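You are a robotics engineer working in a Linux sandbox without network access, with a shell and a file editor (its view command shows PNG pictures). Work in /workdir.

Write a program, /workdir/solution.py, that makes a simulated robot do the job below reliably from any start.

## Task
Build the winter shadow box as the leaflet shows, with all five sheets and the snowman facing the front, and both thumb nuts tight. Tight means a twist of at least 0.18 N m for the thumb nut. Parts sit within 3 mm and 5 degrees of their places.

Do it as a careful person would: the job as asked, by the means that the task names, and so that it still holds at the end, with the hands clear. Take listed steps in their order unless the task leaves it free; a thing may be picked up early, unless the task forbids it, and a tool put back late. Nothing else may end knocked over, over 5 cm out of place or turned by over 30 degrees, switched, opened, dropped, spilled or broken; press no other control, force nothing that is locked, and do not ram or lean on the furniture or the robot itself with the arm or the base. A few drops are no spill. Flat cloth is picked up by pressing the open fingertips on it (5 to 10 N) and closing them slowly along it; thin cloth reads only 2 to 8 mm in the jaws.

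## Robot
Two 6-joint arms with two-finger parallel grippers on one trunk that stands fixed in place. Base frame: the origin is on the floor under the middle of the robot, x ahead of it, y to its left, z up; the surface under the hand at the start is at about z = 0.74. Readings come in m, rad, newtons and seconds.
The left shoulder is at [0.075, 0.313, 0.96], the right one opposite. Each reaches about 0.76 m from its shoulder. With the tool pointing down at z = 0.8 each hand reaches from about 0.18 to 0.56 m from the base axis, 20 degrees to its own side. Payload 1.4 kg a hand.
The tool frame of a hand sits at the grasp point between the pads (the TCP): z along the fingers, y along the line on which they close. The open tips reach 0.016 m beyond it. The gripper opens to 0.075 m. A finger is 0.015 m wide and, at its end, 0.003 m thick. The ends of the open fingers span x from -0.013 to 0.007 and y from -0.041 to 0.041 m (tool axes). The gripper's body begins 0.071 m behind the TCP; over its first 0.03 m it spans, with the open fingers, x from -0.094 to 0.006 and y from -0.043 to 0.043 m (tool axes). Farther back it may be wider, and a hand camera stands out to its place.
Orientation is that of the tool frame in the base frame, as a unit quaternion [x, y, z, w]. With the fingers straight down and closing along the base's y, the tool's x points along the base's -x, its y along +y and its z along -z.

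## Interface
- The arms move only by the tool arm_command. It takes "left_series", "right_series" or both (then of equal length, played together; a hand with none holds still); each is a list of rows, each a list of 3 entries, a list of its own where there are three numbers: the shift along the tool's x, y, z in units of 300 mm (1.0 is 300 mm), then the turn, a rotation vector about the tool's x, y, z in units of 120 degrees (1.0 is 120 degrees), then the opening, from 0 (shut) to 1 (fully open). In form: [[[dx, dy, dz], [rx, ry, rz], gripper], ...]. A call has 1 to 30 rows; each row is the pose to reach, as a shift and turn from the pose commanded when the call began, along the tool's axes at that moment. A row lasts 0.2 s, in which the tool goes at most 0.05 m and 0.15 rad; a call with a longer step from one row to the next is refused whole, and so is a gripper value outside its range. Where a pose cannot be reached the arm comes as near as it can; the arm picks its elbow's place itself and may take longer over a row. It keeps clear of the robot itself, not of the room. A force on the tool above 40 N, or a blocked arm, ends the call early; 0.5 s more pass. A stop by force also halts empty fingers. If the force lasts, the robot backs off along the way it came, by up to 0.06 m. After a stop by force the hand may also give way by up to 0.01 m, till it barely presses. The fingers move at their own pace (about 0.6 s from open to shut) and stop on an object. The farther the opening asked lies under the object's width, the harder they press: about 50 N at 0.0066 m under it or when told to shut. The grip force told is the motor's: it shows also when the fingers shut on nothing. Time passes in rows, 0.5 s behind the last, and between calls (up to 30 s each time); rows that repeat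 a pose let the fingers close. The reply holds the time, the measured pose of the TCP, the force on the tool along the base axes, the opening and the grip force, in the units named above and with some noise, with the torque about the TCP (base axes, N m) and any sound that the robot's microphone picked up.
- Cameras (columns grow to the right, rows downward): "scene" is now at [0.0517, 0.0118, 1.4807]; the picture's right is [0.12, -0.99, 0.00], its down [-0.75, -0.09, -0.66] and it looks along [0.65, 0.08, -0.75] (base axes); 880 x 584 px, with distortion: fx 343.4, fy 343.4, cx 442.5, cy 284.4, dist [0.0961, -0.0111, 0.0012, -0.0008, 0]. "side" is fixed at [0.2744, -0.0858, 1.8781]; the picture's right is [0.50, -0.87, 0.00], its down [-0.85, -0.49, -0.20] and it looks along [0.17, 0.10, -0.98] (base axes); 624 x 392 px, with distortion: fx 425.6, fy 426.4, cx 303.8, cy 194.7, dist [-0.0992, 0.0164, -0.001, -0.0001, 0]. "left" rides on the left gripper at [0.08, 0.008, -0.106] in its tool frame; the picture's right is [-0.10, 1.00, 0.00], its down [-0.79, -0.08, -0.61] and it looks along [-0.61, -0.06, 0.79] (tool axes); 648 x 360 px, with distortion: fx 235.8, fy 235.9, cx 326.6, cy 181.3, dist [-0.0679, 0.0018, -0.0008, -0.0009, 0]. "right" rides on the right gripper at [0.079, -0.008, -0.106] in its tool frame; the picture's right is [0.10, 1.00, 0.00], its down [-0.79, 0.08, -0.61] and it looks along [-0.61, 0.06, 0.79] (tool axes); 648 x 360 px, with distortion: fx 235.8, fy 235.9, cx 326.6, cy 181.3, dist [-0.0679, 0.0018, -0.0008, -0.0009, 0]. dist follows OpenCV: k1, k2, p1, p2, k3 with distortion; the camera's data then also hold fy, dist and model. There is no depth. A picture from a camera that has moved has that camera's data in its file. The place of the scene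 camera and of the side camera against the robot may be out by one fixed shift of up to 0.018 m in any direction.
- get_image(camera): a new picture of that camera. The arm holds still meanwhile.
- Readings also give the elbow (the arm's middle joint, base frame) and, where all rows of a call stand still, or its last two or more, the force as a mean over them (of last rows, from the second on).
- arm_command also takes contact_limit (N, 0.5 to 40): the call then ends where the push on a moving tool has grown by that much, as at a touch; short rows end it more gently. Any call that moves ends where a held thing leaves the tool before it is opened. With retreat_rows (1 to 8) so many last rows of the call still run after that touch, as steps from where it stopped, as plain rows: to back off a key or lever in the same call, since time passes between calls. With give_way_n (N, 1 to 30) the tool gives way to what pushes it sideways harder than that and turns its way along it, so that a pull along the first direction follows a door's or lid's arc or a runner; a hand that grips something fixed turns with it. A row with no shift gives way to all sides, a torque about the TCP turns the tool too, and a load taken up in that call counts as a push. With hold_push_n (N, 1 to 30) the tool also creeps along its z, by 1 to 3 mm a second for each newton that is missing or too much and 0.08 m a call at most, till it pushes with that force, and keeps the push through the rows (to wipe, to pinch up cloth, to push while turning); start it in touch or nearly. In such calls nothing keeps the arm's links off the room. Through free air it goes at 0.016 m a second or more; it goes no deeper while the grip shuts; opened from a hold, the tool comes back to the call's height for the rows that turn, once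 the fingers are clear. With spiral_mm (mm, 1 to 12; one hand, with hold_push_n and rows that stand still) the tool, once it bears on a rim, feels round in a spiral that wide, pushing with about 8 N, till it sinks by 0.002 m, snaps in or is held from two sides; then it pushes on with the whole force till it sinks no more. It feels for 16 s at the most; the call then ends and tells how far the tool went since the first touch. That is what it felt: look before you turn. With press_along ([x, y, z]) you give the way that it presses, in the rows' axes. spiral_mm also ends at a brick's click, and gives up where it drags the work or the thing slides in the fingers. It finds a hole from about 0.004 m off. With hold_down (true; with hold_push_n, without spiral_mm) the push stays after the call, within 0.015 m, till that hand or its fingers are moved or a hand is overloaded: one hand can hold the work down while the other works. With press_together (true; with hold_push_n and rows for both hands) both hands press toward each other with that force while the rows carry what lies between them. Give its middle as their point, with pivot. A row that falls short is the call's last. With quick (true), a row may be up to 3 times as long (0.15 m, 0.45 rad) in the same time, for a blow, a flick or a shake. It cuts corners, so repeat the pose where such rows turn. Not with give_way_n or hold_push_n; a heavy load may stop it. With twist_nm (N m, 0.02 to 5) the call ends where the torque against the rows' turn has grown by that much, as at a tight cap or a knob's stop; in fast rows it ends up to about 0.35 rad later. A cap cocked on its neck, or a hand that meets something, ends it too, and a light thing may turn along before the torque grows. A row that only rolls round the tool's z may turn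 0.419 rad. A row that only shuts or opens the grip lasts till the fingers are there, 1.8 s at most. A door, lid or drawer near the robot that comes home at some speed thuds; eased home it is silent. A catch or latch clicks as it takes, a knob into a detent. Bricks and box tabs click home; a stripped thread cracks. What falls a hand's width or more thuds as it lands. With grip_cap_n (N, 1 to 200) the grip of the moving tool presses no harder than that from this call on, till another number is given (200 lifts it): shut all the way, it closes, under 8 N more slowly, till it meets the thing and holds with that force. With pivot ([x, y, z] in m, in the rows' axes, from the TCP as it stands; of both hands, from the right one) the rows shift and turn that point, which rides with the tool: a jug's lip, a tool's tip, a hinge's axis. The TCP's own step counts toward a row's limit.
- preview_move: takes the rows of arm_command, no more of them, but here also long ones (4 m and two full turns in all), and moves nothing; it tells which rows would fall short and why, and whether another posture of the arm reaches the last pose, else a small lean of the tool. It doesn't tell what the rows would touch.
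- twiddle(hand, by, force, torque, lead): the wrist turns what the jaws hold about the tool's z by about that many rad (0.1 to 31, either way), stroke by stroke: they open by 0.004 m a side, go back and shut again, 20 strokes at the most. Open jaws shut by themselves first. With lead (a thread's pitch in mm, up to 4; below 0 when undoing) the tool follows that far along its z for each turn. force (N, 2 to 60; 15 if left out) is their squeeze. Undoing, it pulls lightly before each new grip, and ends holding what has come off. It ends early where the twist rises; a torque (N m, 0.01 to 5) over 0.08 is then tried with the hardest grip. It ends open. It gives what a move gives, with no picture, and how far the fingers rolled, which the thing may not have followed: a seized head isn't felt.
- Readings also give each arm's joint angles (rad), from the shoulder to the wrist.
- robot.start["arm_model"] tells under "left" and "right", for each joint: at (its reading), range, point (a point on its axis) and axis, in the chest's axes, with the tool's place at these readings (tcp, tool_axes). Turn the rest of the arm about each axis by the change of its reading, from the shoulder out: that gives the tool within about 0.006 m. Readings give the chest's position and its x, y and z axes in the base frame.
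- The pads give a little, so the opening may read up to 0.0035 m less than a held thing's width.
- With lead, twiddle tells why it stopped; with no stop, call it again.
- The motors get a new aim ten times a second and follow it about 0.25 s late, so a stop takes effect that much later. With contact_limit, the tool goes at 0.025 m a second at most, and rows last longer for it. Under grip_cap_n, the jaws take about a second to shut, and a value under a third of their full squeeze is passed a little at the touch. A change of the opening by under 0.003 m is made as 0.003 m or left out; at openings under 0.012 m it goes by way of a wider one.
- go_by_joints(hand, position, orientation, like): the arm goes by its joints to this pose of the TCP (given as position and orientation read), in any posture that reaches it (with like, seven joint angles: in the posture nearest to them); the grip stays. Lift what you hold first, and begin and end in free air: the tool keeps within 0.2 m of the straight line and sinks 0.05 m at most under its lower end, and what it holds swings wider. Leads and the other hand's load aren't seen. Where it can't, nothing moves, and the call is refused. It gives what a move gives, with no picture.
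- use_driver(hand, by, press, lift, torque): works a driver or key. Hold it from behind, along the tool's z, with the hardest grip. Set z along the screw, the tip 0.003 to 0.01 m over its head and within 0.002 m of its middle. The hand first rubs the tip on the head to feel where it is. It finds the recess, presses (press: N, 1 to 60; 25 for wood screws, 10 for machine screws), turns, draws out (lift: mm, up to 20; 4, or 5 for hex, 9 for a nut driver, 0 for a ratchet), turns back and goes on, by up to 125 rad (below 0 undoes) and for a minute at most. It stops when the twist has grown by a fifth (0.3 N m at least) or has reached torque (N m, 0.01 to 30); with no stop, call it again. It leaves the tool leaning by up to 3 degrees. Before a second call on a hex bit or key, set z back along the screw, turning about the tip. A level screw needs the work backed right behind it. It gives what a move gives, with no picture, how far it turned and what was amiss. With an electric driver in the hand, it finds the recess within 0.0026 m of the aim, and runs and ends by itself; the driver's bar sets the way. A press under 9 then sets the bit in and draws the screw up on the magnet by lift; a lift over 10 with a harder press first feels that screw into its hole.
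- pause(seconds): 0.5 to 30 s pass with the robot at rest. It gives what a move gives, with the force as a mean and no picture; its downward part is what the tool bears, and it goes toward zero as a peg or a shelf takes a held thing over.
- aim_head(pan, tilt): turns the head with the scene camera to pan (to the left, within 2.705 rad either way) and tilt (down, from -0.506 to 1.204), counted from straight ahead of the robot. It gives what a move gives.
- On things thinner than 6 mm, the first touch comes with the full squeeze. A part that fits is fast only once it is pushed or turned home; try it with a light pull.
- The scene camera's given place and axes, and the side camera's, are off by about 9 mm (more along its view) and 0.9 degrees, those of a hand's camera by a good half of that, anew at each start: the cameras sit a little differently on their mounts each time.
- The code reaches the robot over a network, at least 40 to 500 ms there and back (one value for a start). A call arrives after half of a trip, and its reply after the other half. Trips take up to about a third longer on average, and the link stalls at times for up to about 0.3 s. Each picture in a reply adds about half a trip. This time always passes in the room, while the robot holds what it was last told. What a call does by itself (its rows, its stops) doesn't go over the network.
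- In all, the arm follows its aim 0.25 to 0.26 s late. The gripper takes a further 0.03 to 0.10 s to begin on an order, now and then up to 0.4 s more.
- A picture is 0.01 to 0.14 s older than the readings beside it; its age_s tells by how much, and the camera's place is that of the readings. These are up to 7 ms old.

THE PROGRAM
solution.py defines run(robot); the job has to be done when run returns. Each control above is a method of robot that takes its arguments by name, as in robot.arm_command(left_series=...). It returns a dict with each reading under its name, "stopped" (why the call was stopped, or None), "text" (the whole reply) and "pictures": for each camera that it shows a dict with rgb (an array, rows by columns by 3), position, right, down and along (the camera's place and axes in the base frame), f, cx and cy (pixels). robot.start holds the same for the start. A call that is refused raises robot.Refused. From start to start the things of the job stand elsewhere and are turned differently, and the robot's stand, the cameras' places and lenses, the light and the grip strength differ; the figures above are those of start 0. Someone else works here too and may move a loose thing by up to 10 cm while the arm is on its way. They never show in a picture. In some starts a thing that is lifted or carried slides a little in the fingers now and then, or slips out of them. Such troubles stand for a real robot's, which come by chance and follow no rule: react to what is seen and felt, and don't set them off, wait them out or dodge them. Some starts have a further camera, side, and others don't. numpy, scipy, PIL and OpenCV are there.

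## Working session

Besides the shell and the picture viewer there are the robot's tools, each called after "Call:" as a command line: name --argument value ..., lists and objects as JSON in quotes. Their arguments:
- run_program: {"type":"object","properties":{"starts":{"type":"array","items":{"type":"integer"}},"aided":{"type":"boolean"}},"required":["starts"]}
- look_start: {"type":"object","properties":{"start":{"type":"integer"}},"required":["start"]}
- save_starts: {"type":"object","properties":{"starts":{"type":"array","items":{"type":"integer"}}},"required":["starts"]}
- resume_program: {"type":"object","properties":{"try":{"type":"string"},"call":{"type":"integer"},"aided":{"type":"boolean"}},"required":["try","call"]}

Start 0 reads:
clock: 0.0
left_position: [0.2396, 0.4892, 0.9957]
left_orientation: [-0.003, 1.0, 0.002, -0.001]
left_ft_force: [-0.2, -0.8, 0.0]
left_ft_torque: [-0.02, 0.01, 0.04]
left_opening: 0.075
left_gripper_force: 0.0
left_joint angles: [-0.7, 0.079, 0.0, 1.682, 1.379, 1.576, -0.693]
left_elbow: [0.091, 0.326, 1.223]
right_position: [0.2828, -0.4319, 0.9964]
right_orientation: [0.004, 1.0, -0.003, -0.004]
right_ft_force: [0.1, -0.6, 0.1]
right_ft_torque: [0.0, -0.03, 0.0]
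right_opening: 0.075
right_gripper_force: 0.0
right_joint angles: [-0.456, 0.103, 0.0, 1.653, 1.391, 1.581, -0.445]
right_elbow: [0.1029, -0.3208, 1.2231]
chest position: [-0.0002, 0.0001, 0.96]
chest axes: [[1.0, 0.0004, 0.0], [-0.0004, 1.0, 0.0], [0.0, 0.0, 1.0]]
head pan, tilt: [0.12, 0.85]
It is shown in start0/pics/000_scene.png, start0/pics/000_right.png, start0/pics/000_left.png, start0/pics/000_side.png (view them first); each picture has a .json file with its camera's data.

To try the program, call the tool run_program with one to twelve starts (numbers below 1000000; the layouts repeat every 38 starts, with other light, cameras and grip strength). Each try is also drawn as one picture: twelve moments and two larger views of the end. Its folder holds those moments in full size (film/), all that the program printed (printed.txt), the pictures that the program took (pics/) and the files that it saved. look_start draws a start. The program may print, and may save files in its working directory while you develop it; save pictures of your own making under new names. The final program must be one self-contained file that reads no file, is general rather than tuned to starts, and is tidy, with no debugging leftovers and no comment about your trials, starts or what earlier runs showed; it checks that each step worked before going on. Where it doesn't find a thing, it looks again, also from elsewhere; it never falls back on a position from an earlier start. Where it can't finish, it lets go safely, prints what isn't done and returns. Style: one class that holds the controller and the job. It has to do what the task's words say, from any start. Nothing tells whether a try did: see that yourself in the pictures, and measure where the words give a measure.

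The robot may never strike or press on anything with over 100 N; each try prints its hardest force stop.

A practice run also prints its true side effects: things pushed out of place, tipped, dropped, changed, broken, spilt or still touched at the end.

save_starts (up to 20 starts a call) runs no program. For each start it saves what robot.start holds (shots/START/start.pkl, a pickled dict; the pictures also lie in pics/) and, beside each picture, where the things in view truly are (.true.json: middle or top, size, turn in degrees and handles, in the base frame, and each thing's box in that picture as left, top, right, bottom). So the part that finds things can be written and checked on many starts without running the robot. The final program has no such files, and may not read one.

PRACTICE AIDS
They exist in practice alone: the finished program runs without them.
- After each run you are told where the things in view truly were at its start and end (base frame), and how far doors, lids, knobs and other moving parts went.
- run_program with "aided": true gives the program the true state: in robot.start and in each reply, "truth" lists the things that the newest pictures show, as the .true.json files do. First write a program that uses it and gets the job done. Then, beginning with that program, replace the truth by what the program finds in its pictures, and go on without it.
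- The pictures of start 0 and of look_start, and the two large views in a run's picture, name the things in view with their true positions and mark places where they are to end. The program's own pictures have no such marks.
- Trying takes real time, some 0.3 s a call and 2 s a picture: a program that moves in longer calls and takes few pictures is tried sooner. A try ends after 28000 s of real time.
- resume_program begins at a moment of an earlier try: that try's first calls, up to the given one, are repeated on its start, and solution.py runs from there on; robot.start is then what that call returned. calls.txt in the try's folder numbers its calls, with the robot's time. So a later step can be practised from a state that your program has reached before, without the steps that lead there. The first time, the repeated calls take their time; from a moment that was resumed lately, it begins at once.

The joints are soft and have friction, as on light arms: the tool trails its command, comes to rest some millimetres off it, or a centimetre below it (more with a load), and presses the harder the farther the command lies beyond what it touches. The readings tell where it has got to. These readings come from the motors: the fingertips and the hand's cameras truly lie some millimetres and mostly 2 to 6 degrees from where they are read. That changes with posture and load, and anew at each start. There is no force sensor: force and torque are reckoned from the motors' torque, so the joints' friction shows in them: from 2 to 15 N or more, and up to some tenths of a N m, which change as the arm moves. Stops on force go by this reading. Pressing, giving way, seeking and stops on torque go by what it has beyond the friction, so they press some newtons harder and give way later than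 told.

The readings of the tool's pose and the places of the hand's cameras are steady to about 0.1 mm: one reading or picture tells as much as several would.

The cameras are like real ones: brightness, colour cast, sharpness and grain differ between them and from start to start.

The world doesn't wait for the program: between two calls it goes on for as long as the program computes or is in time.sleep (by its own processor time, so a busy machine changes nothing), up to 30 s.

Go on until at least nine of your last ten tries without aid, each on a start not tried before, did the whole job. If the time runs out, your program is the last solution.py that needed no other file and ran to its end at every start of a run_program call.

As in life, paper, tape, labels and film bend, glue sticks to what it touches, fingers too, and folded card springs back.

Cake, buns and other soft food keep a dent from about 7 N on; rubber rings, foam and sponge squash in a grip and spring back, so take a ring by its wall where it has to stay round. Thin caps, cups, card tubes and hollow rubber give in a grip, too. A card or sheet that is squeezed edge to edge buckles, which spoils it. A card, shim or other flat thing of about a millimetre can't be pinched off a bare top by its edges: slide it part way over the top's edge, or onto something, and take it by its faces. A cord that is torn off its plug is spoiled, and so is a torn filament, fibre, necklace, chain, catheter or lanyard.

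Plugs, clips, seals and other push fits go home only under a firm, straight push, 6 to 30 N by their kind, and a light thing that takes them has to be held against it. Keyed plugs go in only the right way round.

```bash
cd /workdir; ls -laR . | head -50; nproc; free -g; python3 -c "import cv2, scipy, numpy; print(cv2.__version__, scipy.__version__, numpy.__version__)"; python3 --version
```

```text
.:
total 16
drwxr-xr-x  4 agent agent 4096 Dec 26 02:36 .
drwxr-xr-x 22 root  root  4096 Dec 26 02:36 ..
drwxr-xr-x  2 agent agent 4096 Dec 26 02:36 pics
drwxr-xr-x  3 agent agent 4096 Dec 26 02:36 start0

./pics:
total 8
drwxr-xr-x 2 agent agent 4096 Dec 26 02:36 .
drwxr-xr-x 4 agent agent 4096 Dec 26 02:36 ..

./start0:
total 12
drwxr-xr-x 3 agent agent 4096 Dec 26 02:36 .
drwxr-xr-x 4 agent agent 4096 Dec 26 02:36 ..
drwxr-xr-x 2 agent agent 4096 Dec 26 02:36 pics

./start0/pics:
total 1536
drwxr-xr-x 2 agent agent   4096 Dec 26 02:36 .
drwxr-xr-x 3 agent agent   4096 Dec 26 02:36 ..
-rw-r--r-- 1 agent agent    278 Jan  1  1970 000_left.json
-rw-r--r-- 1 agent agent 261918 Jan  1  1970 000_left.png
-rw-r--r-- 1 agent agent    280 Jan  1  1970 000_right.json
-rw-r--r-- 1 agent agent 298839 Jan  1  1970 000_right.png
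-rw-r--r-- 1 agent agent    275 Jan  1  1970 000_scene.json
-rw-r--r-- 1 agent agent 585232 Jan  1  1970 000_scene.png
-rw-r--r-- 1 agent agent    276 Jan  1  1970 000_side.json
-rw-r--r-- 1 agent agent 400808 Jan  1  1970 000_side.png
2
               total        used        free      shared  buff/cache   available
Mem:               3           0           3           0           0           3
Swap:              0           0           0
4.12.0 1.16.1 2.3.5
Python 3.13.15
```

View /workdir/start0/pics/000_scene.png

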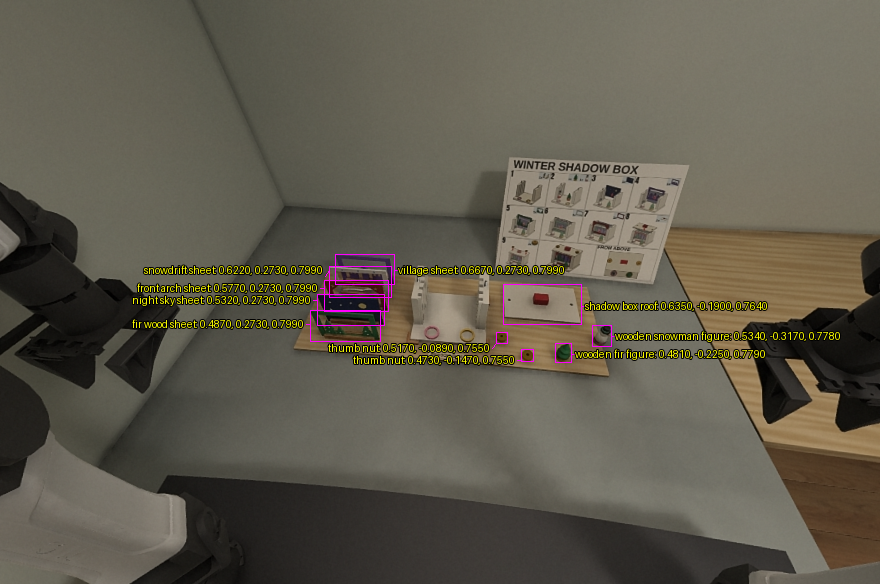

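View /workdir/start0/pics/000_right.png

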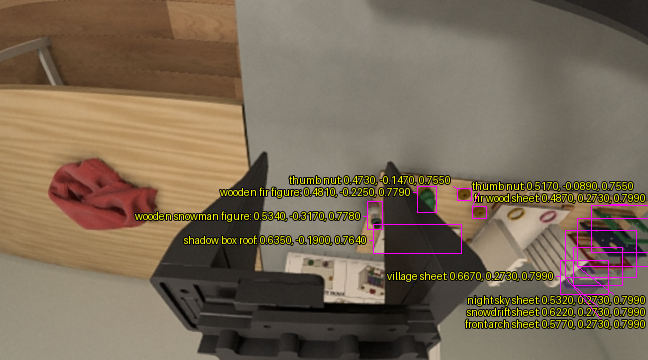

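View /workdir/start0/pics/000_left.png

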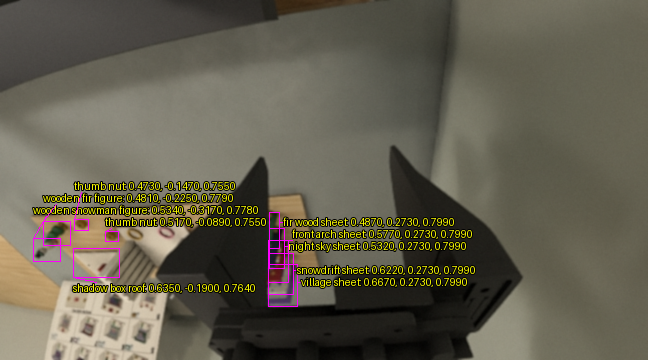

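View /workdir/start0/pics/000_side.png

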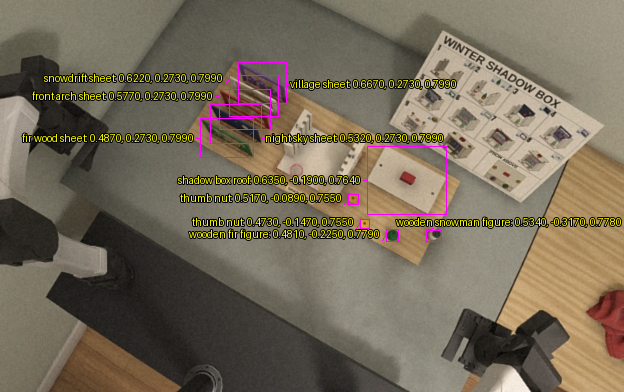

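Call:
save_starts --starts '[0,1,2,3,4,5,6,7,8,9,10,11,12,13,14,15,16,17,18,19]'

```text
shots/0: start.pkl, pics/000_scene.true.json, pics/000_right.true.json, pics/000_left.true.json, pics/000_side.true.json
shots/1: start.pkl, pics/000_scene.true.json, pics/000_right.true.json, pics/000_left.true.json, pics/000_side.true.json
shots/2: start.pkl, pics/000_scene.true.json, pics/000_right.true.json, pics/000_left.true.json, pics/000_side.true.json
shots/3: start.pkl, pics/000_scene.true.json, pics/000_right.true.json, pics/000_left.true.json, pics/000_side.true.json
shots/4: start.pkl, pics/000_scene.true.json, pics/000_right.true.json, pics/000_left.true.json, pics/000_side.true.json
shots/5: start.pkl, pics/000_scene.true.json, pics/000_right.true.json, pics/000_left.true.json, pics/000_side.true.json
shots/6: start.pkl, pics/000_scene.true.json, pics/000_right.true.json, pics/000_left.true.json, pics/000_side.true.json
shots/7: start.pkl, pics/000_scene.true.json, pics/000_right.true.json, pics/000_left.true.json, pics/000_side.true.json
shots/8: start.pkl, pics/000_scene.true.json, pics/000_right.true.json, pics/000_left.true.json, pics/000_side.true.json
shots/9: start.pkl, pics/000_scene.true.json, pics/000_right.true.json, pics/000_left.true.json, pics/000_side.true.json
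shots/10: start.pkl, pics/000_scene.true.json, pics/000_right.true.json, pics/000_left.true.json, pics/000_side.true.json
shots/11: start.pkl, pics/000_scene.true.json, pics/000_right.true.json, pics/000_left.true.json, pics/000_side.true.json
shots/12: start.pkl, pics/000_scene.true.json, pics/000_right.true.json, pics/000_left.true.json, pics/000_side.true.json
shots/13: start.pkl, pics/000_scene.true.json, pics/000_right.true.json, pics/000_left.true.json, pics/000_side.true.json
shots/14: start.pkl, pics/000_scene.true.json, pics/000_right.true.json, pics/000_left.true.json, pics/000_side.true.json
shots/15: start.pkl, pics/000_scene.true.json, pics/000_right.true.json, pics/000_left.true.json, pics/000_side.true.json
shots/16: start.pkl, pics/000_scene.true.json, pics/000_right.true.json, pics/000_left.true.json, pics/000_side.true.json
shots/17: start.pkl, pics/000_scene.true.json, pics/000_right.true.json, pics/000_left.true.json, pics/000_side.true.json
shots/18: start.pkl, pics/000_scene.true.json, pics/000_right.true.json, pics/000_left.true.json, pics/000_side.true.json
shots/19: start.pkl, pics/000_scene.true.json, pics/000_right.true.json, pics/000_left.true.json, pics/000_side.true.json
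```

```bash
cd /workdir; cat start0/pics/*.json; ls -R shots | head -40
```

```text
{"position": [0.1604, 0.4961, 1.1019], "right": [0.0896, 0.996, 0.0028], "down": [0.7886, -0.0726, 0.6107], "along": [0.6084, -0.0525, -0.7919], "f": 235.8, "cx": 326.6, "cy": 181.3, "fy": 235.9, "dist": [-0.0679, 0.0018, -0.0008, -0.0009, 0], "model": "radial", "age_s": 0.112}{"position": [0.2034, -0.4387, 1.1037], "right": [-0.0903, 0.9959, -0.0078], "down": [0.7929, 0.0767, 0.6045], "along": [0.6026, 0.0484, -0.7965], "f": 235.8, "cx": 326.6, "cy": 181.3, "fy": 235.9, "dist": [-0.0679, 0.0018, -0.0008, -0.0009, 0], "model": "radial", "age_s": 0.095}{"position": [0.0517, 0.0118, 1.4807], "right": [0.12, -0.9928, 0.0], "down": [-0.7463, -0.0902, -0.6594], "along": [0.6547, 0.0791, -0.7518], "f": 343.4, "cx": 442.5, "cy": 284.4, "fy": 343.4, "dist": [0.0961, -0.0111, 0.0012, -0.0008, 0], "model": "radial", "age_s": 0.119}{"position": [0.2744, -0.0858, 1.8781], "right": [0.4952, -0.8688, 0.0], "down": [-0.852, -0.4856, -0.1959], "along": [0.1702, 0.097, -0.9806], "f": 425.6, "cx": 303.8, "cy": 194.7, "fy": 426.4, "dist": [-0.0992, 0.0164, -0.001, -0.0001, 0], "model": "radial", "age_s": 0.119}shots:
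0
1
10
11
12
13
14
15
16
17
18
19
2
3
4
5
6
7
8
9

shots/0:
pics
start.pkl

shots/0/pics:
000_left.json
000_left.png
000_left.true.json
000_right.json
000_right.png
000_right.true.json
000_scene.json
000_scene.png
000_scene.true.json
000_side.json
000_side.png
000_side.true.json
```

```bash
cd /workdir; cat shots/0/pics/000_scene.true.json; echo; python3 -c "
import pickle, numpy as np
s=pickle.load(open('shots/0/start.pkl','rb'))
for k,v in s.items():
    if k=='pictures':
        for c,p in v.items(): print(c,{a:(b.shape if a=='rgb' else b) for a,b in p.items()})
    else: print(repr(k),':',v)
"
```

```text
{"time_s": 0.0, "things": [{"name": "night sky sheet", "centre": [0.532, 0.273, 0.799], "size": [0.14, 0.004, 0.1], "yaw": -90.0, "tilt": 0, "foot_top_z": [0.749, 0.849], "box": [317, 294, 384, 325]}, {"name": "village sheet", "centre": [0.667, 0.273, 0.799], "size": [0.14, 0.004, 0.1], "yaw": -90.0, "tilt": 0, "foot_top_z": [0.749, 0.849], "box": [335, 254, 394, 284]}, {"name": "fir wood sheet", "centre": [0.487, 0.273, 0.799], "size": [0.14, 0.004, 0.1], "yaw": -90.0, "tilt": 0, "foot_top_z": [0.749, 0.849], "box": [310, 310, 380, 341]}, {"name": "snowdrift sheet", "centre": [0.622, 0.273, 0.799], "size": [0.14, 0.004, 0.1], "yaw": -90.0, "tilt": 0, "foot_top_z": [0.749, 0.849], "box": [329, 266, 391, 297]}, {"name": "front arch sheet", "centre": [0.577, 0.273, 0.799], "size": [0.14, 0.004, 0.1], "yaw": -90.0, "tilt": 0, "foot_top_z": [0.749, 0.849], "box": [324, 280, 388, 311]}, {"name": "shadow box roof", "centre": [0.635, -0.19, 0.764], "size": [0.184, 0.112, 0.03], "yaw": -90.0, "tilt": 0, "foot_top_z": [0.749, 0.779], "box": [503, 284, 581, 324]}, {"name": "wooden snowman figure", "centre": [0.534, -0.317, 0.778], "size": [0.026, 0.026, 0.059], "yaw": -35.0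, "tilt": 0, "foot_top_z": [0.749, 0.808], "box": [592, 325, 611, 346]}, {"name": "wooden fir figure", "centre": [0.481, -0.225, 0.779], "size": [0.029, 0.029, 0.06], "yaw": 16.0, "tilt": 0, "foot_top_z": [0.749, 0.809], "box": [555, 343, 571, 362]}, {"name": "thumb nut", "centre": [0.517, -0.089, 0.755], "size": [0.026, 0.026, 0.013], "yaw": -142.0, "tilt": 0, "foot_top_z": [0.749, 0.762], "box": [496, 332, 507, 343]}, {"name": "thumb nut", "centre": [0.473, -0.147, 0.755], "size": [0.026, 0.026, 0.013], "yaw": -92.0, "tilt": 0, "foot_top_z": [0.749, 0.762], "box": [521, 349, 533, 361]}]}
'stopped' : None
'text' : clock: 0.0
left_position: [0.2396, 0.4892, 0.9957]
left_orientation: [-0.003, 1.0, 0.002, -0.001]
left_ft_force: [-0.2, -0.8, 0.0]
left_ft_torque: [-0.02, 0.01, 0.04]
left_opening: 0.075
left_gripper_force: 0.0
left_joint angles: [-0.7, 0.079, 0.0, 1.682, 1.379, 1.576, -0.693]
left_elbow: [0.091, 0.326, 1.223]
right_position: [0.2828, -0.4319, 0.9964]
right_orientation: [0.004, 1.0, -0.003, -0.004]
right_ft_force: [0.1, -0.6, 0.1]
right_ft_torque: [0.0, -0.03, 0.0]
right_opening: 0.075
right_gripper_force: 0.0
right_joint angles: [-0.456, 0.103, 0.0, 1.653, 1.391, 1.581, -0.445]
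right_elbow: [0.1029, -0.3208, 1.2231]
chest position: [-0.0002, 0.0001, 0.96]
chest axes: [[1.0, 0.0004, 0.0], [-0.0004, 1.0, 0.0], [0.0, 0.0, 1.0]]
head pan, tilt: [0.12, 0.85]
'clock' : 0.0
'left_position' : [0.2396, 0.4892, 0.9957]
'left_orientation' : [-0.003, 1.0, 0.002, -0.001]
'left_ft_force' : [-0.2, -0.8, 0.0]
'left_ft_torque' : [-0.02, 0.01, 0.04]
'left_opening' : 0.075
'left_gripper_force' : 0.0
'left_joint angles' : [-0.7, 0.079, 0.0, 1.682, 1.379, 1.576, -0.693]
'left_elbow' : [0.091, 0.326, 1.223]
'right_position' : [0.2828, -0.4319, 0.9964]
'right_orientation' : [0.004, 1.0, -0.003, -0.004]
'right_ft_force' : [0.1, -0.6, 0.1]
'right_ft_torque' : [0.0, -0.03, 0.0]
'right_opening' : 0.075
'right_gripper_force' : 0.0
'right_joint angles' : [-0.456, 0.103, 0.0, 1.653, 1.391, 1.581, -0.445]
'right_elbow' : [0.1029, -0.3208, 1.2231]
'chest position' : [-0.0002, 0.0001, 0.96]
'chest axes' : [[1.0, 0.0004, 0.0], [-0.0004, 1.0, 0.0], [0.0, 0.0, 1.0]]
'head pan, tilt' : [0.12, 0.85]
scene {'position': array([0.0517, 0.0118, 1.4807]), 'right': array([ 0.12  , -0.9928,  0.    ]), 'down': array([-0.7463, -0.0902, -0.6594]), 'along': array([ 0.6547,  0.0791, -0.7518]), 'f': 343.4, 'cx': 442.5, 'cy': 284.4, 'fy': 343.4, 'dist': array([ 0.0961, -0.0111,  0.0012, -0.0008,  0.    ]), 'model': 'radial', 'age_s': 0.119, 'rgb': (584, 880, 3)}
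right {'position': array([ 0.2034, -0.4387,  1.1037]), 'right': array([-0.0903,  0.9959, -0.0078]), 'down': array([0.7929, 0.0767, 0.6045]), 'along': array([ 0.6026,  0.0484, -0.7965]), 'f': 235.8, 'cx': 326.6, 'cy': 181.3, 'fy': 235.9, 'dist': array([-0.0679,  0.0018, -0.0008, -0.0009,  0.    ]), 'model': 'radial', 'age_s': 0.095, 'rgb': (360, 648, 3)}
left {'position': array([0.1604, 0.4961, 1.1019]), 'right': array([0.0896, 0.996 , 0.0028]), 'down': array([ 0.7886, -0.0726,  0.6107]), 'along': array([ 0.6084, -0.0525, -0.7919]), 'f': 235.8, 'cx': 326.6, 'cy': 181.3, 'fy': 235.9, 'dist': array([-0.0679,  0.0018, -0.0008, -0.0009,  0.    ]), 'model': 'radial', 'age_s': 0.112, 'rgb': (360, 648, 3)}
side {'position': array([ 0.2744, -0.0858,  1.8781]), 'right': array([ 0.4952, -0.8688,  0.    ]), 'down': array([-0.852 , -0.4856, -0.1959]), 'along': array([ 0.1702,  0.097 , -0.9806]), 'f': 425.6, 'cx': 303.8, 'cy': 194.7, 'fy': 426.4, 'dist': array([-0.0992,  0.0164, -0.001 , -0.0001,  0.    ]), 'model': 'radial', 'age_s': 0.119, 'rgb': (392, 624, 3)}
'arm_model' : {'left': {'at': [-0.69953, 0.07802, 0.0, 1.68285, 1.37951, 1.57533, -0.69272], 'range': [[-2.58309, 3.01942], [-1.53589, 2.05949], [0.0, 0.0], [0.03491, 3.05433], [-1.53589, 1.53589], [0.03491, 3.10669], [-2.05949, 2.05949]], 'point': [[0.06, 0.3, -0.0409], [0.0753, 0.3129, 0.0], [0.0753, 0.3129, 0.0], [0.0911, 0.3261, 0.2632], [0.2839, 0.4883, 0.2758], [0.3141, 0.5138, 0.2019], [0.2838, 0.4885, 0.1665]], 'axis': [[0.0, 0.0, -1.0], [-0.6438, 0.7652, 0.0], [0.0, 0.0, 0.0], [-0.6438, 0.7652, 0.0], [-0.6438, 0.7652, 0.0], [0.7652, 0.6438, 0.0011], [0.0021, -0.0042, 1.0]], 'slides': [False, False, False, False, False, False, False], 'tcp': [0.2396, 0.4888, 0.0356], 'tool_axes': [[-1.0, -0.0068, 0.002], [-0.0068, 1.0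, 0.0042], [-0.0021, 0.0042, -1.0]]}, 'right': {'at': [-0.45466, 0.10332, 0.0, 1.65318, 1.3905, 1.58162, -0.44593], 'range': [[-2.58309, 3.01942], [-1.53589, 2.05949], [0.0, 0.0], [0.03491, 3.05433], [-1.53589, 1.53589], [0.03491, 3.10669], [-2.05949, 2.05949]], 'point': [[0.06, -0.3, -0.0409], [0.078, -0.3088, 0.0], [0.078, -0.3088, 0.0], [0.1024, -0.3207, 0.2626], [0.3287, -0.4313, 0.2763], [0.3638, -0.4485, 0.2021], [0.328, -0.4314, 0.167]], 'axis': [[0.0, 0.0, 1.0], [0.4392, 0.8984, 0.0], [0.0, 0.0, 0.0], [0.4392, 0.8984, 0.0], [0.4392, 0.8984, 0.0], [-0.8984, 0.4392, 0.0055], [-0.0097, -0.0073, -0.9999]], 'slides': [False, False, False, False, False, False, False], 'tcp': [0.2827, -0.432, 0.0365], 'tool_axes': [[-0.9999, 0.0088, 0.0096], [0.0087, 0.9999, -0.0074], [-0.0097, -0.0073, -0.9999]]}}
```

Call:
save_starts --starts '[20,21,22,23,24,25,26,27,28,29,30,31,32,33,34,35,36,37]'

```text
shots/20: start.pkl, pics/000_scene.true.json, pics/000_right.true.json, pics/000_left.true.json, pics/000_side.true.json
shots/21: start.pkl, pics/000_scene.true.json, pics/000_right.true.json, pics/000_left.true.json, pics/000_side.true.json
shots/22: start.pkl, pics/000_scene.true.json, pics/000_right.true.json, pics/000_left.true.json, pics/000_side.true.json
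shots/23: start.pkl, pics/000_scene.true.json, pics/000_right.true.json, pics/000_left.true.json, pics/000_side.true.json
shots/24: start.pkl, pics/000_scene.true.json, pics/000_right.true.json, pics/000_left.true.json, pics/000_side.true.json
shots/25: start.pkl, pics/000_scene.true.json, pics/000_right.true.json, pics/000_left.true.json, pics/000_side.true.json
shots/26: start.pkl, pics/000_scene.true.json, pics/000_right.true.json, pics/000_left.true.json, pics/000_side.true.json
shots/27: start.pkl, pics/000_scene.true.json, pics/000_right.true.json, pics/000_left.true.json, pics/000_side.true.json
shots/28: start.pkl, pics/000_scene.true.json, pics/000_right.true.json, pics/000_left.true.json, pics/000_side.true.json
shots/29: start.pkl, pics/000_scene.true.json, pics/000_right.true.json, pics/000_left.true.json, pics/000_side.true.json
shots/30: start.pkl, pics/000_scene.true.json, pics/000_right.true.json, pics/000_left.true.json, pics/000_side.true.json
shots/31: start.pkl, pics/000_scene.true.json, pics/000_right.true.json, pics/000_left.true.json, pics/000_side.true.json
shots/32: start.pkl, pics/000_scene.true.json, pics/000_right.true.json, pics/000_left.true.json, pics/000_side.true.json
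shots/33: start.pkl, pics/000_scene.true.json, pics/000_right.true.json, pics/000_left.true.json, pics/000_side.true.json
shots/34: start.pkl, pics/000_scene.true.json, pics/000_right.true.json, pics/000_left.true.json, pics/000_side.true.json
shots/35: start.pkl, pics/000_scene.true.json, pics/000_right.true.json, pics/000_left.true.json, pics/000_side.true.json
shots/36: start.pkl, pics/000_scene.true.json, pics/000_right.true.json, pics/000_left.true.json, pics/000_side.true.json
shots/37: start.pkl, pics/000_scene.true.json, pics/000_right.true.json, pics/000_left.true.json, pics/000_side.true.json
```

```bash
cd /workdir; mkdir -p v; cat > sum.py <<'E'
import pickle, json, numpy as np, cv2
ims=[]
for i in range(38):
    s=pickle.load(open(f'shots/{i}/start.pkl','rb'))
    t=json.load(open(f'shots/{i}/pics/000_scene.true.json'))['things']
    print(i, s['head pan, tilt'], list(s['pictures']), s['left_position'], s['right_position'], s['pictures']['scene']['rgb'].shape, s['pictures']['scene']['f'], s['pictures']['left']['rgb'].shape, s['pictures']['left']['f'])
    print('   ', ' | '.join(f"{x['name'].replace('wooden ','').replace('shadow box ','').split()[0]} {x['centre'][0]:.3f},{x['centre'][1]:.3f},{x['centre'][2]:.3f} {x['yaw']:.0f}" for x in t))
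    ims.append(cv2.resize(s['pictures']['scene']['rgb'][...,::-1],(660,438)))
for k in range(0,38,9):
    g=ims[k:k+9]
    while len(g)<9: g.append(np.zeros_like(ims[0]))
    cv2.imwrite(f'v/all{k//9}.png', np.vstack([np.hstack(g[j:j+3]) for j in (0,3,6)]))
E
python3 sum.py
```

```text
0 [0.12, 0.85] ['scene', 'right', 'left', 'side'] [0.2396, 0.4892, 0.9957] [0.2828, -0.4319, 0.9964] (584, 880, 3) 343.4 (360, 648, 3) 235.8
    night 0.532,0.273,0.799 -90 | village 0.667,0.273,0.799 -90 | fir 0.487,0.273,0.799 -90 | snowdrift 0.622,0.273,0.799 -90 | front 0.577,0.273,0.799 -90 | roof 0.635,-0.190,0.764 -90 | snowman 0.534,-0.317,0.778 -35 | fir 0.481,-0.225,0.779 16 | thumb 0.517,-0.089,0.755 -142 | thumb 0.473,-0.147,0.755 -92
1 [-0.051, 0.808] ['scene', 'right', 'left', 'side'] [0.2325, 0.4958, 0.996] [0.2846, -0.424, 0.995] (584, 880, 3) 339.2 (360, 648, 3) 235.8
    night 0.532,0.273,0.799 -90 | village 0.667,0.273,0.799 -90 | fir 0.487,0.273,0.799 -90 | snowdrift 0.622,0.273,0.799 -90 | front 0.577,0.273,0.799 -90 | roof 0.612,-0.258,0.764 -79 | snowman 0.432,-0.219,0.769 -166 | fir 0.491,-0.248,0.779 21 | thumb 0.522,-0.102,0.755 90 | thumb 0.487,-0.162,0.755 90
2 [-0.098, 1.002] ['scene', 'right', 'left', 'side'] [0.3475, 0.2464, 0.9993] [0.2793, -0.4353, 0.9949] (584, 880, 3) 411.1 (360, 648, 3) 235.8
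    night 0.482,0.223,0.799 -90 | village 0.617,0.223,0.799 -90 | fir 0.437,0.223,0.799 -90 | snowdrift 0.572,0.223,0.799 -90 | front 0.527,0.223,0.799 -90 | roof 0.610,-0.267,0.764 77 | snowman 0.413,-0.155,0.778 6 | fir 0.486,-0.223,0.779 -143 | thumb 0.472,-0.152,0.755 90 | thumb 0.437,-0.212,0.755 90 | frame 0.513,-0.012,0.815 -90 | board 0.527,-0.012,0.751 -90
3 [-0.112, 0.981] ['scene', 'right', 'left', 'side'] [0.3095, 0.1277, 0.9996] [0.2608, -0.0838, 0.9992] (584, 880, 3) 455.4 (360, 648, 3) 235.8
    night 0.482,0.173,0.799 -90 | village 0.617,0.173,0.799 -90 | fir 0.437,0.173,0.799 -90 | snowdrift 0.572,0.173,0.799 -90 | front 0.527,0.173,0.799 -90 | roof 0.611,-0.306,0.764 -70 | snowman 0.383,-0.140,0.769 -10 | fir 0.401,-0.191,0.779 107 | thumb 0.472,-0.202,0.755 90 | thumb 0.437,-0.262,0.755 90 | frame 0.513,-0.062,0.815 -90 | board 0.527,-0.062,0.751 -90
4 [0.183, 1.091] ['scene', 'right', 'left', 'side'] [0.2385, 0.4912, 0.996] [0.2864, -0.4321, 0.9945] (584, 880, 3) 392.2 (360, 648, 3) 235.8
    night 0.482,0.273,0.799 -90 | village 0.617,0.273,0.799 -90 | fir 0.437,0.273,0.799 -90 | snowdrift 0.572,0.273,0.799 -90 | front 0.527,0.273,0.799 -90 | roof 0.585,-0.190,0.764 -90 | snowman 0.397,-0.335,0.769 -84 | fir 0.400,-0.231,0.779 -87 | thumb 0.472,-0.102,0.755 90 | thumb 0.437,-0.162,0.755 90
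5 [-0.19, 0.92] ['scene', 'right', 'left', 'side'] [0.252, 0.4781, 1.0252] [0.2753, -0.4468, 0.995] (584, 880, 3) 410.5 (360, 648, 3) 235.8
    night 0.482,0.223,0.799 -90 | village 0.617,0.223,0.799 -90 | fir 0.437,0.223,0.799 -90 | snowdrift 0.572,0.223,0.799 -90 | front 0.527,0.223,0.799 -90 | roof 0.579,-0.275,0.764 104 | snowman 0.414,-0.297,0.778 -19 | fir 0.382,-0.376,0.770 -101 | thumb 0.472,-0.152,0.755 90 | thumb 0.426,-0.224,0.755 132
6 [0.084, 0.873] ['scene', 'right', 'left', 'side'] [0.2533, 0.4758, 0.9969] [0.2755, -0.4514, 0.996] (584, 880, 3) 338.8 (360, 648, 3) 235.8
    night 0.532,0.223,0.799 -90 | village 0.667,0.223,0.799 -90 | fir 0.487,0.223,0.799 -90 | snowdrift 0.622,0.223,0.799 -90 | front 0.577,0.223,0.799 -90 | roof 0.640,-0.292,0.764 -141 | snowman 0.467,-0.295,0.778 -11 | fir 0.462,-0.138,0.779 173 | thumb 0.522,-0.152,0.755 90 | thumb 0.471,-0.188,0.755 -13
7 [0.065, 1.016] ['scene', 'right', 'left', 'side'] [0.1996, 0.5224, 0.9966] [0.303, -0.3875, 0.9935] (584, 880, 3) 387.9 (360, 648, 3) 235.8
    night 0.482,0.373,0.799 -90 | village 0.617,0.373,0.799 -90 | fir 0.437,0.373,0.799 -90 | snowdrift 0.572,0.373,0.799 -90 | front 0.527,0.373,0.799 -90 | roof 0.585,-0.090,0.764 -90 | snowman 0.511,-0.276,0.752 -4 | fir 0.448,-0.278,0.752 -51 | thumb 0.463,-0.017,0.755 16 | thumb 0.420,-0.093,0.755 -96
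8 [-0.07, 1.087] ['scene', 'right', 'left', 'side'] [0.2311, 0.4988, 0.996] [0.2902, -0.4238, 0.9958] (584, 880, 3) 346.8 (360, 648, 3) 235.8
    night 0.482,0.273,0.799 -90 | village 0.617,0.273,0.799 -90 | fir 0.437,0.273,0.799 -90 | snowdrift 0.572,0.273,0.799 -90 | front 0.527,0.273,0.799 -90 | roof 0.574,-0.254,0.764 8 | snowman 0.432,-0.242,0.778 -19 | fir 0.402,0.053,0.779 51 | thumb 0.456,-0.088,0.755 -138 | thumb 0.437,-0.162,0.755 90
9 [-0.059, 0.977] ['scene', 'right', 'left', 'side'] [0.2591, 0.4653, 0.994] [0.2648, -0.457, 0.9962] (584, 880, 3) 390.8 (360, 648, 3) 235.8
    night 0.482,0.173,0.799 -90 | village 0.617,0.173,0.799 -90 | fir 0.437,0.173,0.799 -90 | snowdrift 0.572,0.173,0.799 -90 | front 0.527,0.173,0.799 -90 | roof 0.585,-0.290,0.764 -90 | snowman 0.412,-0.202,0.778 11 | fir 0.321,-0.315,0.753 114 | thumb 0.472,-0.202,0.755 90 | thumb 0.436,-0.283,0.755 10
10 [0.232, 1.096] ['scene', 'right', 'left', 'side'] [0.2129, 0.5136, 0.9967] [0.2967, -0.4033, 0.9965] (584, 880, 3) 367.8 (360, 648, 3) 235.8
    night 0.482,0.323,0.799 -90 | village 0.617,0.323,0.799 -90 | fir 0.437,0.323,0.799 -90 | snowdrift 0.572,0.323,0.799 -90 | front 0.527,0.323,0.799 -90 | roof 0.584,-0.233,0.764 138 | snowman 0.413,-0.192,0.778 120 | fir 0.424,-0.332,0.752 8 | thumb 0.480,-0.083,0.755 -99 | thumb 0.441,-0.142,0.755 -155
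11 [0.154, 0.965] ['scene', 'right', 'left', 'side'] [0.2531, 0.4698, 0.9954] [0.2697, -0.452, 0.9955] (584, 880, 3) 389.7 (360, 648, 3) 235.8
    night 0.532,0.223,0.799 -90 | village 0.667,0.223,0.799 -90 | fir 0.487,0.223,0.799 -90 | snowdrift 0.622,0.223,0.799 -90 | front 0.577,0.223,0.799 -90 | roof 0.635,-0.240,0.764 -90 | snowman 0.495,-0.360,0.778 171 | fir 0.535,-0.289,0.779 96 | thumb 0.522,-0.152,0.755 90 | thumb 0.472,-0.228,0.755 -11
12 [-0.265, 1.087] ['scene', 'right', 'left', 'side'] [0.2434, 0.4855, 0.9962] [0.2788, -0.4362, 0.9951] (584, 880, 3) 347.9 (360, 648, 3) 235.8
    night 0.482,0.223,0.799 -90 | village 0.617,0.223,0.799 -90 | fir 0.437,0.223,0.799 -90 | snowdrift 0.572,0.223,0.799 -90 | front 0.527,0.223,0.799 -90 | roof 0.585,-0.240,0.764 -90 | snowman 0.383,-0.172,0.769 -12 | fir 0.348,-0.320,0.752 39 | thumb 0.472,-0.152,0.755 90 | thumb 0.437,-0.212,0.755 90
13 [-0.098, 1.009] ['scene', 'right', 'left', 'side'] [0.2697, 0.4576, 0.996] [0.2976, -0.1477, 0.9988] (584, 880, 3) 424.1 (360, 648, 3) 235.8
    night 0.482,0.173,0.799 -90 | village 0.617,0.173,0.799 -90 | fir 0.437,0.173,0.799 -90 | snowdrift 0.572,0.173,0.799 -90 | front 0.527,0.173,0.799 -90 | roof 0.585,-0.290,0.764 -90 | snowman 0.412,-0.348,0.778 49 | fir 0.409,-0.421,0.779 58 | thumb 0.472,-0.202,0.755 90 | thumb 0.430,-0.239,0.755 -82 | frame 0.513,-0.062,0.815 -90 | board 0.527,-0.062,0.751 -90
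14 [0.072, 1.045] ['scene', 'right', 'left', 'side'] [0.2699, 0.4563, 0.9955] [0.2577, -0.471, 0.9959] (584, 880, 3) 399.7 (360, 648, 3) 235.8
    night 0.532,0.173,0.799 -90 | village 0.667,0.173,0.799 -90 | fir 0.487,0.173,0.799 -90 | snowdrift 0.622,0.173,0.799 -90 | front 0.577,0.173,0.799 -90 | roof 0.644,-0.325,0.764 80 | snowman 0.455,-0.356,0.778 -136 | fir 0.470,-0.189,0.779 -41 | thumb 0.533,-0.214,0.755 44 | thumb 0.479,-0.274,0.755 44
15 [-0.063, 0.976] ['scene', 'right', 'left', 'side'] [0.2628, 0.4616, 1.027] [0.2658, -0.4651, 0.9956] (584, 880, 3) 330.5 (360, 648, 3) 235.8
    night 0.532,0.173,0.799 -90 | village 0.667,0.173,0.799 -90 | fir 0.487,0.173,0.799 -90 | snowdrift 0.622,0.173,0.799 -90 | front 0.577,0.173,0.799 -90 | roof 0.656,-0.375,0.764 69 | snowman 0.392,-0.251,0.752 88 | fir 0.457,-0.187,0.779 171 | thumb 0.522,-0.202,0.755 90 | thumb 0.507,-0.269,0.755 -159
16 [-0.037, 0.908] ['scene', 'right', 'left', 'side'] [0.2551, 0.4756, 0.9968] [0.2734, -0.4525, 0.9969] (584, 880, 3) 406.2 (360, 648, 3) 235.8
    night 0.532,0.223,0.799 -90 | village 0.667,0.223,0.799 -90 | fir 0.487,0.223,0.799 -90 | snowdrift 0.622,0.223,0.799 -90 | front 0.577,0.223,0.799 -90 | roof 0.635,-0.240,0.764 -90 | snowman 0.396,-0.341,0.752 -94 | fir 0.501,-0.277,0.779 57 | thumb 0.540,-0.132,0.755 81 | thumb 0.487,-0.212,0.755 90
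17 [-0.077, 1.011] ['scene', 'right', 'left', 'side'] [0.2668, 0.456, 0.9962] [0.261, -0.4697, 0.9963] (584, 880, 3) 326.3 (360, 648, 3) 235.8
    night 0.482,0.173,0.799 -90 | village 0.617,0.173,0.799 -90 | fir 0.437,0.173,0.799 -90 | snowdrift 0.572,0.173,0.799 -90 | front 0.527,0.173,0.799 -90 | roof 0.585,-0.290,0.764 -90 | snowman 0.340,-0.330,0.752 114 | fir 0.419,-0.202,0.779 -86 | thumb 0.472,-0.202,0.755 90 | thumb 0.437,-0.262,0.755 90
18 [0.168, 0.82] ['scene', 'right', 'left', 'side'] [0.2394, 0.4906, 1.0276] [0.2845, -0.432, 0.996] (584, 880, 3) 350.5 (360, 648, 3) 235.8
    night 0.532,0.273,0.799 -90 | village 0.667,0.273,0.799 -90 | fir 0.487,0.273,0.799 -90 | snowdrift 0.622,0.273,0.799 -90 | front 0.577,0.273,0.799 -90 | roof 0.635,-0.190,0.764 -90 | snowman 0.399,-0.294,0.752 -81 | fir 0.470,-0.086,0.779 1 | thumb 0.522,-0.102,0.755 90 | thumb 0.503,-0.147,0.755 -139
19 [0.007, 1.035] ['scene', 'right', 'left', 'side'] [0.2384, 0.4943, 0.9957] [0.2815, -0.4295, 0.9963] (584, 880, 3) 430.9 (360, 648, 3) 235.8
    night 0.482,0.273,0.799 -90 | village 0.617,0.273,0.799 -90 | fir 0.437,0.273,0.799 -90 | snowdrift 0.572,0.273,0.799 -90 | front 0.527,0.273,0.799 -90 | roof 0.585,-0.190,0.764 -90 | snowman 0.540,-0.314,0.778 72 | fir 0.470,-0.259,0.779 -111 | thumb 0.472,-0.102,0.755 90 | thumb 0.437,-0.162,0.755 90
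20 [-0.237, 1.141] ['scene', 'right', 'left', 'side'] [0.254, 0.4763, 1.0263] [0.2711, -0.4502, 0.9963] (584, 880, 3) 444.6 (360, 648, 3) 235.8
    night 0.482,0.223,0.799 -90 | village 0.617,0.223,0.799 -90 | fir 0.437,0.223,0.799 -90 | snowdrift 0.572,0.223,0.799 -90 | front 0.527,0.223,0.799 -90 | roof 0.585,-0.240,0.764 -90 | snowman 0.342,-0.282,0.752 83 | fir 0.436,-0.387,0.770 21 | thumb 0.487,-0.197,0.755 -64 | thumb 0.452,-0.256,0.755 13
21 [-0.089, 0.96] ['scene', 'right', 'left', 'side'] [0.2714, 0.4497, 0.995] [0.2548, -0.4752, 0.9996] (584, 880, 3) 423.4 (360, 648, 3) 235.8
    night 0.482,0.173,0.799 -90 | village 0.617,0.173,0.799 -90 | fir 0.437,0.173,0.799 -90 | snowdrift 0.572,0.173,0.799 -90 | front 0.527,0.173,0.799 -90 | roof 0.585,-0.290,0.764 -90 | snowman 0.598,-0.437,0.769 -22 | fir 0.407,-0.317,0.779 26 | thumb 0.472,-0.202,0.755 90 | thumb 0.424,-0.232,0.755 -132
22 [-0.342, 0.913] ['scene', 'right', 'left', 'side'] [0.2417, 0.4802, 1.0304] [0.2754, -0.4375, 0.9955] (584, 880, 3) 331.2 (360, 648, 3) 235.8
    night 0.532,0.223,0.799 -90 | village 0.667,0.223,0.799 -90 | fir 0.487,0.223,0.799 -90 | snowdrift 0.622,0.223,0.799 -90 | front 0.577,0.223,0.799 -90 | roof 0.640,-0.320,0.764 -59 | snowman 0.477,-0.162,0.778 -151 | fir 0.392,-0.367,0.752 36 | thumb 0.522,-0.152,0.755 90 | thumb 0.487,-0.212,0.755 90
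23 [-0.098, 0.878] ['scene', 'right', 'left', 'side'] [0.2708, 0.45, 0.9962] [0.3064, -0.1276, 0.9994] (584, 880, 3) 402.2 (360, 648, 3) 235.8
    night 0.482,0.173,0.799 -90 | village 0.617,0.173,0.799 -90 | fir 0.437,0.173,0.799 -90 | snowdrift 0.572,0.173,0.799 -90 | front 0.527,0.173,0.799 -90 | roof 0.596,-0.332,0.764 -77 | snowman 0.492,-0.343,0.778 -82 | fir 0.352,-0.035,0.753 -102 | thumb 0.467,-0.268,0.755 164 | thumb 0.439,-0.314,0.755 93 | frame 0.513,-0.062,0.815 -90 | board 0.527,-0.062,0.751 -90
24 [-0.042, 0.913] ['scene', 'right', 'left', 'side'] [0.2574, 0.4683, 0.9969] [0.2684, -0.4544, 0.9958] (584, 880, 3) 415.5 (360, 648, 3) 235.8
    night 0.532,0.223,0.799 -90 | village 0.667,0.223,0.799 -90 | fir 0.487,0.223,0.799 -90 | snowdrift 0.622,0.223,0.799 -90 | front 0.577,0.223,0.799 -90 | roof 0.635,-0.240,0.764 -90 | snowman 0.527,-0.386,0.769 62 | fir 0.385,-0.199,0.752 -116 | thumb 0.533,-0.163,0.755 -91 | thumb 0.487,-0.212,0.755 90
25 [0.105, 1.037] ['scene', 'right', 'left', 'side'] [0.2374, 0.4963, 0.9965] [0.2825, -0.4269, 0.9957] (584, 880, 3) 371.0 (360, 648, 3) 235.8
    night 0.482,0.273,0.799 -90 | village 0.617,0.273,0.799 -90 | fir 0.437,0.273,0.799 -90 | snowdrift 0.572,0.273,0.799 -90 | front 0.527,0.273,0.799 -90 | roof 0.593,-0.268,0.764 -106 | snowman 0.408,-0.381,0.752 -177 | fir 0.335,-0.201,0.753 -40 | thumb 0.472,-0.081,0.755 104 | thumb 0.437,-0.162,0.755 90
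26 [0.143, 0.846] ['scene', 'right', 'left', 'side'] [0.1998, 0.5218, 0.9977] [0.3036, -0.3871, 0.9951] (584, 880, 3) 345.0 (360, 648, 3) 235.8
    night 0.482,0.373,0.799 -90 | village 0.617,0.373,0.799 -90 | fir 0.437,0.373,0.799 -90 | snowdrift 0.572,0.373,0.799 -90 | front 0.527,0.373,0.799 -90 | roof 0.585,-0.090,0.764 -90 | snowman 0.461,-0.220,0.778 -41 | fir 0.382,0.037,0.770 159 | thumb 0.461,-0.034,0.755 -51 | thumb 0.418,-0.105,0.755 -71
27 [0.002, 1.152] ['scene', 'right', 'left', 'side'] [0.2008, 0.5207, 0.9963] [0.3036, -0.3893, 0.9964] (584, 880, 3) 362.3 (360, 648, 3) 235.8
    night 0.482,0.323,0.799 -90 | village 0.617,0.323,0.799 -90 | fir 0.437,0.323,0.799 -90 | snowdrift 0.572,0.323,0.799 -90 | front 0.527,0.323,0.799 -90 | roof 0.573,-0.221,0.764 102 | snowman 0.429,-0.031,0.778 69 | fir 0.418,-0.286,0.770 169 | thumb 0.472,-0.052,0.755 90 | thumb 0.450,-0.150,0.755 76
28 [-0.143, 1.063] ['scene', 'right', 'left', 'side'] [0.234, 0.4947, 0.9945] [0.2842, -0.4236, 0.9979] (584, 880, 3) 447.2 (360, 648, 3) 235.8
    night 0.482,0.273,0.799 -90 | village 0.617,0.273,0.799 -90 | fir 0.437,0.273,0.799 -90 | snowdrift 0.572,0.273,0.799 -90 | front 0.527,0.273,0.799 -90 | roof 0.600,-0.211,0.764 -72 | snowman 0.467,-0.263,0.778 9 | fir 0.426,-0.215,0.779 47 | thumb 0.472,-0.102,0.755 90 | thumb 0.421,-0.121,0.755 -63
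29 [0.035, 1.07] ['scene', 'right', 'left', 'side'] [0.2502, 0.4789, 0.9994] [0.2748, -0.4454, 0.9962] (584, 880, 3) 450.2 (360, 648, 3) 235.8
    night 0.532,0.223,0.799 -90 | village 0.667,0.223,0.799 -90 | fir 0.487,0.223,0.799 -90 | snowdrift 0.622,0.223,0.799 -90 | front 0.577,0.223,0.799 -90 | roof 0.635,-0.240,0.764 -90 | snowman 0.389,-0.252,0.752 61 | fir 0.461,-0.157,0.779 -149 | thumb 0.516,-0.167,0.755 135 | thumb 0.487,-0.212,0.755 90
30 [0.339, 0.939] ['scene', 'right', 'left', 'side'] [0.2036, 0.5121, 0.9963] [0.2993, -0.3969, 0.9969] (584, 880, 3) 423.3 (360, 648, 3) 235.8
    night 0.482,0.323,0.799 -90 | village 0.617,0.323,0.799 -90 | fir 0.437,0.323,0.799 -90 | snowdrift 0.572,0.323,0.799 -90 | front 0.527,0.323,0.799 -90 | roof 0.585,-0.140,0.764 -90 | snowman 0.334,-0.172,0.752 -83 | fir 0.479,-0.100,0.779 173 | thumb 0.472,-0.028,0.755 -4 | thumb 0.455,-0.154,0.755 58
31 [-0.089, 1.159] ['scene', 'right', 'left', 'side'] [0.257, 0.4723, 0.9976] [0.3044, -0.132, 0.9992] (584, 880, 3) 338.4 (360, 648, 3) 235.8
    night 0.532,0.223,0.799 -90 | village 0.667,0.223,0.799 -90 | fir 0.487,0.223,0.799 -90 | snowdrift 0.622,0.223,0.799 -90 | front 0.577,0.223,0.799 -90 | roof 0.635,-0.240,0.764 -90 | snowman 0.467,-0.386,0.769 159 | fir 0.371,-0.027,0.752 139 | thumb 0.522,-0.152,0.755 90 | thumb 0.470,-0.187,0.755 174 | frame 0.563,-0.012,0.815 -90 | board 0.577,-0.012,0.751 -90
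32 [0.274, 0.997] ['scene', 'right', 'left', 'side'] [0.192, 0.5185, 0.9958] [0.3039, -0.3854, 0.9946] (584, 880, 3) 450.8 (360, 648, 3) 235.8
    night 0.482,0.373,0.799 -90 | village 0.617,0.373,0.799 -90 | fir 0.437,0.373,0.799 -90 | snowdrift 0.572,0.373,0.799 -90 | front 0.527,0.373,0.799 -90 | roof 0.585,-0.090,0.764 -90 | snowman 0.485,-0.154,0.778 -177 | fir 0.323,-0.101,0.752 93 | thumb 0.485,-0.043,0.755 -23 | thumb 0.437,-0.062,0.755 90
33 [-0.024, 0.965] ['scene', 'right', 'left', 'side'] [0.2032, 0.52, 0.9961] [0.3023, -0.3905, 0.9963] (584, 880, 3) 368.6 (360, 648, 3) 235.8
    night 0.482,0.323,0.799 -90 | village 0.617,0.323,0.799 -90 | fir 0.437,0.323,0.799 -90 | snowdrift 0.572,0.323,0.799 -90 | front 0.527,0.323,0.799 -90 | roof 0.570,-0.251,0.764 -60 | snowman 0.382,-0.071,0.769 69 | fir 0.419,-0.180,0.779 -67 | thumb 0.472,-0.052,0.755 90 | thumb 0.435,-0.129,0.755 67
34 [-0.024, 1.112] ['scene', 'right', 'left', 'side'] [0.2485, 0.4773, 0.9955] [0.2729, -0.4446, 0.9957] (584, 880, 3) 401.1 (360, 648, 3) 235.8
    night 0.532,0.223,0.799 -90 | village 0.667,0.223,0.799 -90 | fir 0.487,0.223,0.799 -90 | snowdrift 0.622,0.223,0.799 -90 | front 0.577,0.223,0.799 -90 | roof 0.635,-0.240,0.764 -90 | snowman 0.399,-0.265,0.752 89 | fir 0.577,-0.422,0.752 -157 | thumb 0.522,-0.152,0.755 90 | thumb 0.470,-0.190,0.755 162
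35 [-0.218, 1.044] ['scene', 'right', 'left', 'side'] [0.2559, 0.4709, 0.9968] [0.2694, -0.4512, 0.9971] (584, 880, 3) 417.6 (360, 648, 3) 235.8
    night 0.532,0.223,0.799 -90 | village 0.667,0.223,0.799 -90 | fir 0.487,0.223,0.799 -90 | snowdrift 0.622,0.223,0.799 -90 | front 0.577,0.223,0.799 -90 | roof 0.636,-0.322,0.764 -100 | snowman 0.507,-0.370,0.778 -56 | fir 0.532,-0.214,0.779 106 | thumb 0.522,-0.152,0.755 90 | thumb 0.474,-0.261,0.755 172
36 [-0.145, 0.955] ['scene', 'right', 'left', 'side'] [0.29, 0.1634, 1.03] [0.2678, -0.4616, 1.0224] (584, 880, 3) 437.2 (360, 648, 3) 235.8
    night 0.532,0.173,0.799 -90 | village 0.667,0.173,0.799 -90 | fir 0.487,0.173,0.799 -90 | snowdrift 0.622,0.173,0.799 -90 | front 0.577,0.173,0.799 -90 | roof 0.635,-0.290,0.764 -90 | snowman 0.469,-0.215,0.778 -103 | fir 0.569,-0.420,0.779 -35 | thumb 0.522,-0.202,0.755 90 | thumb 0.481,-0.310,0.755 -97 | frame 0.563,-0.062,0.815 -90
37 [0.038, 0.979] ['scene', 'right', 'left', 'side'] [0.2381, 0.4902, 0.9961] [0.2846, -0.4318, 0.9956] (584, 880, 3) 324.7 (360, 648, 3) 235.8
    night 0.532,0.223,0.799 -90 | village 0.667,0.223,0.799 -90 | fir 0.487,0.223,0.799 -90 | snowdrift 0.622,0.223,0.799 -90 | front 0.577,0.223,0.799 -90 | roof 0.635,-0.240,0.764 -90 | snowman 0.390,-0.060,0.752 -86 | fir 0.500,-0.287,0.779 -162 | thumb 0.533,-0.133,0.755 -105 | thumb 0.497,-0.240,0.755 108
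```

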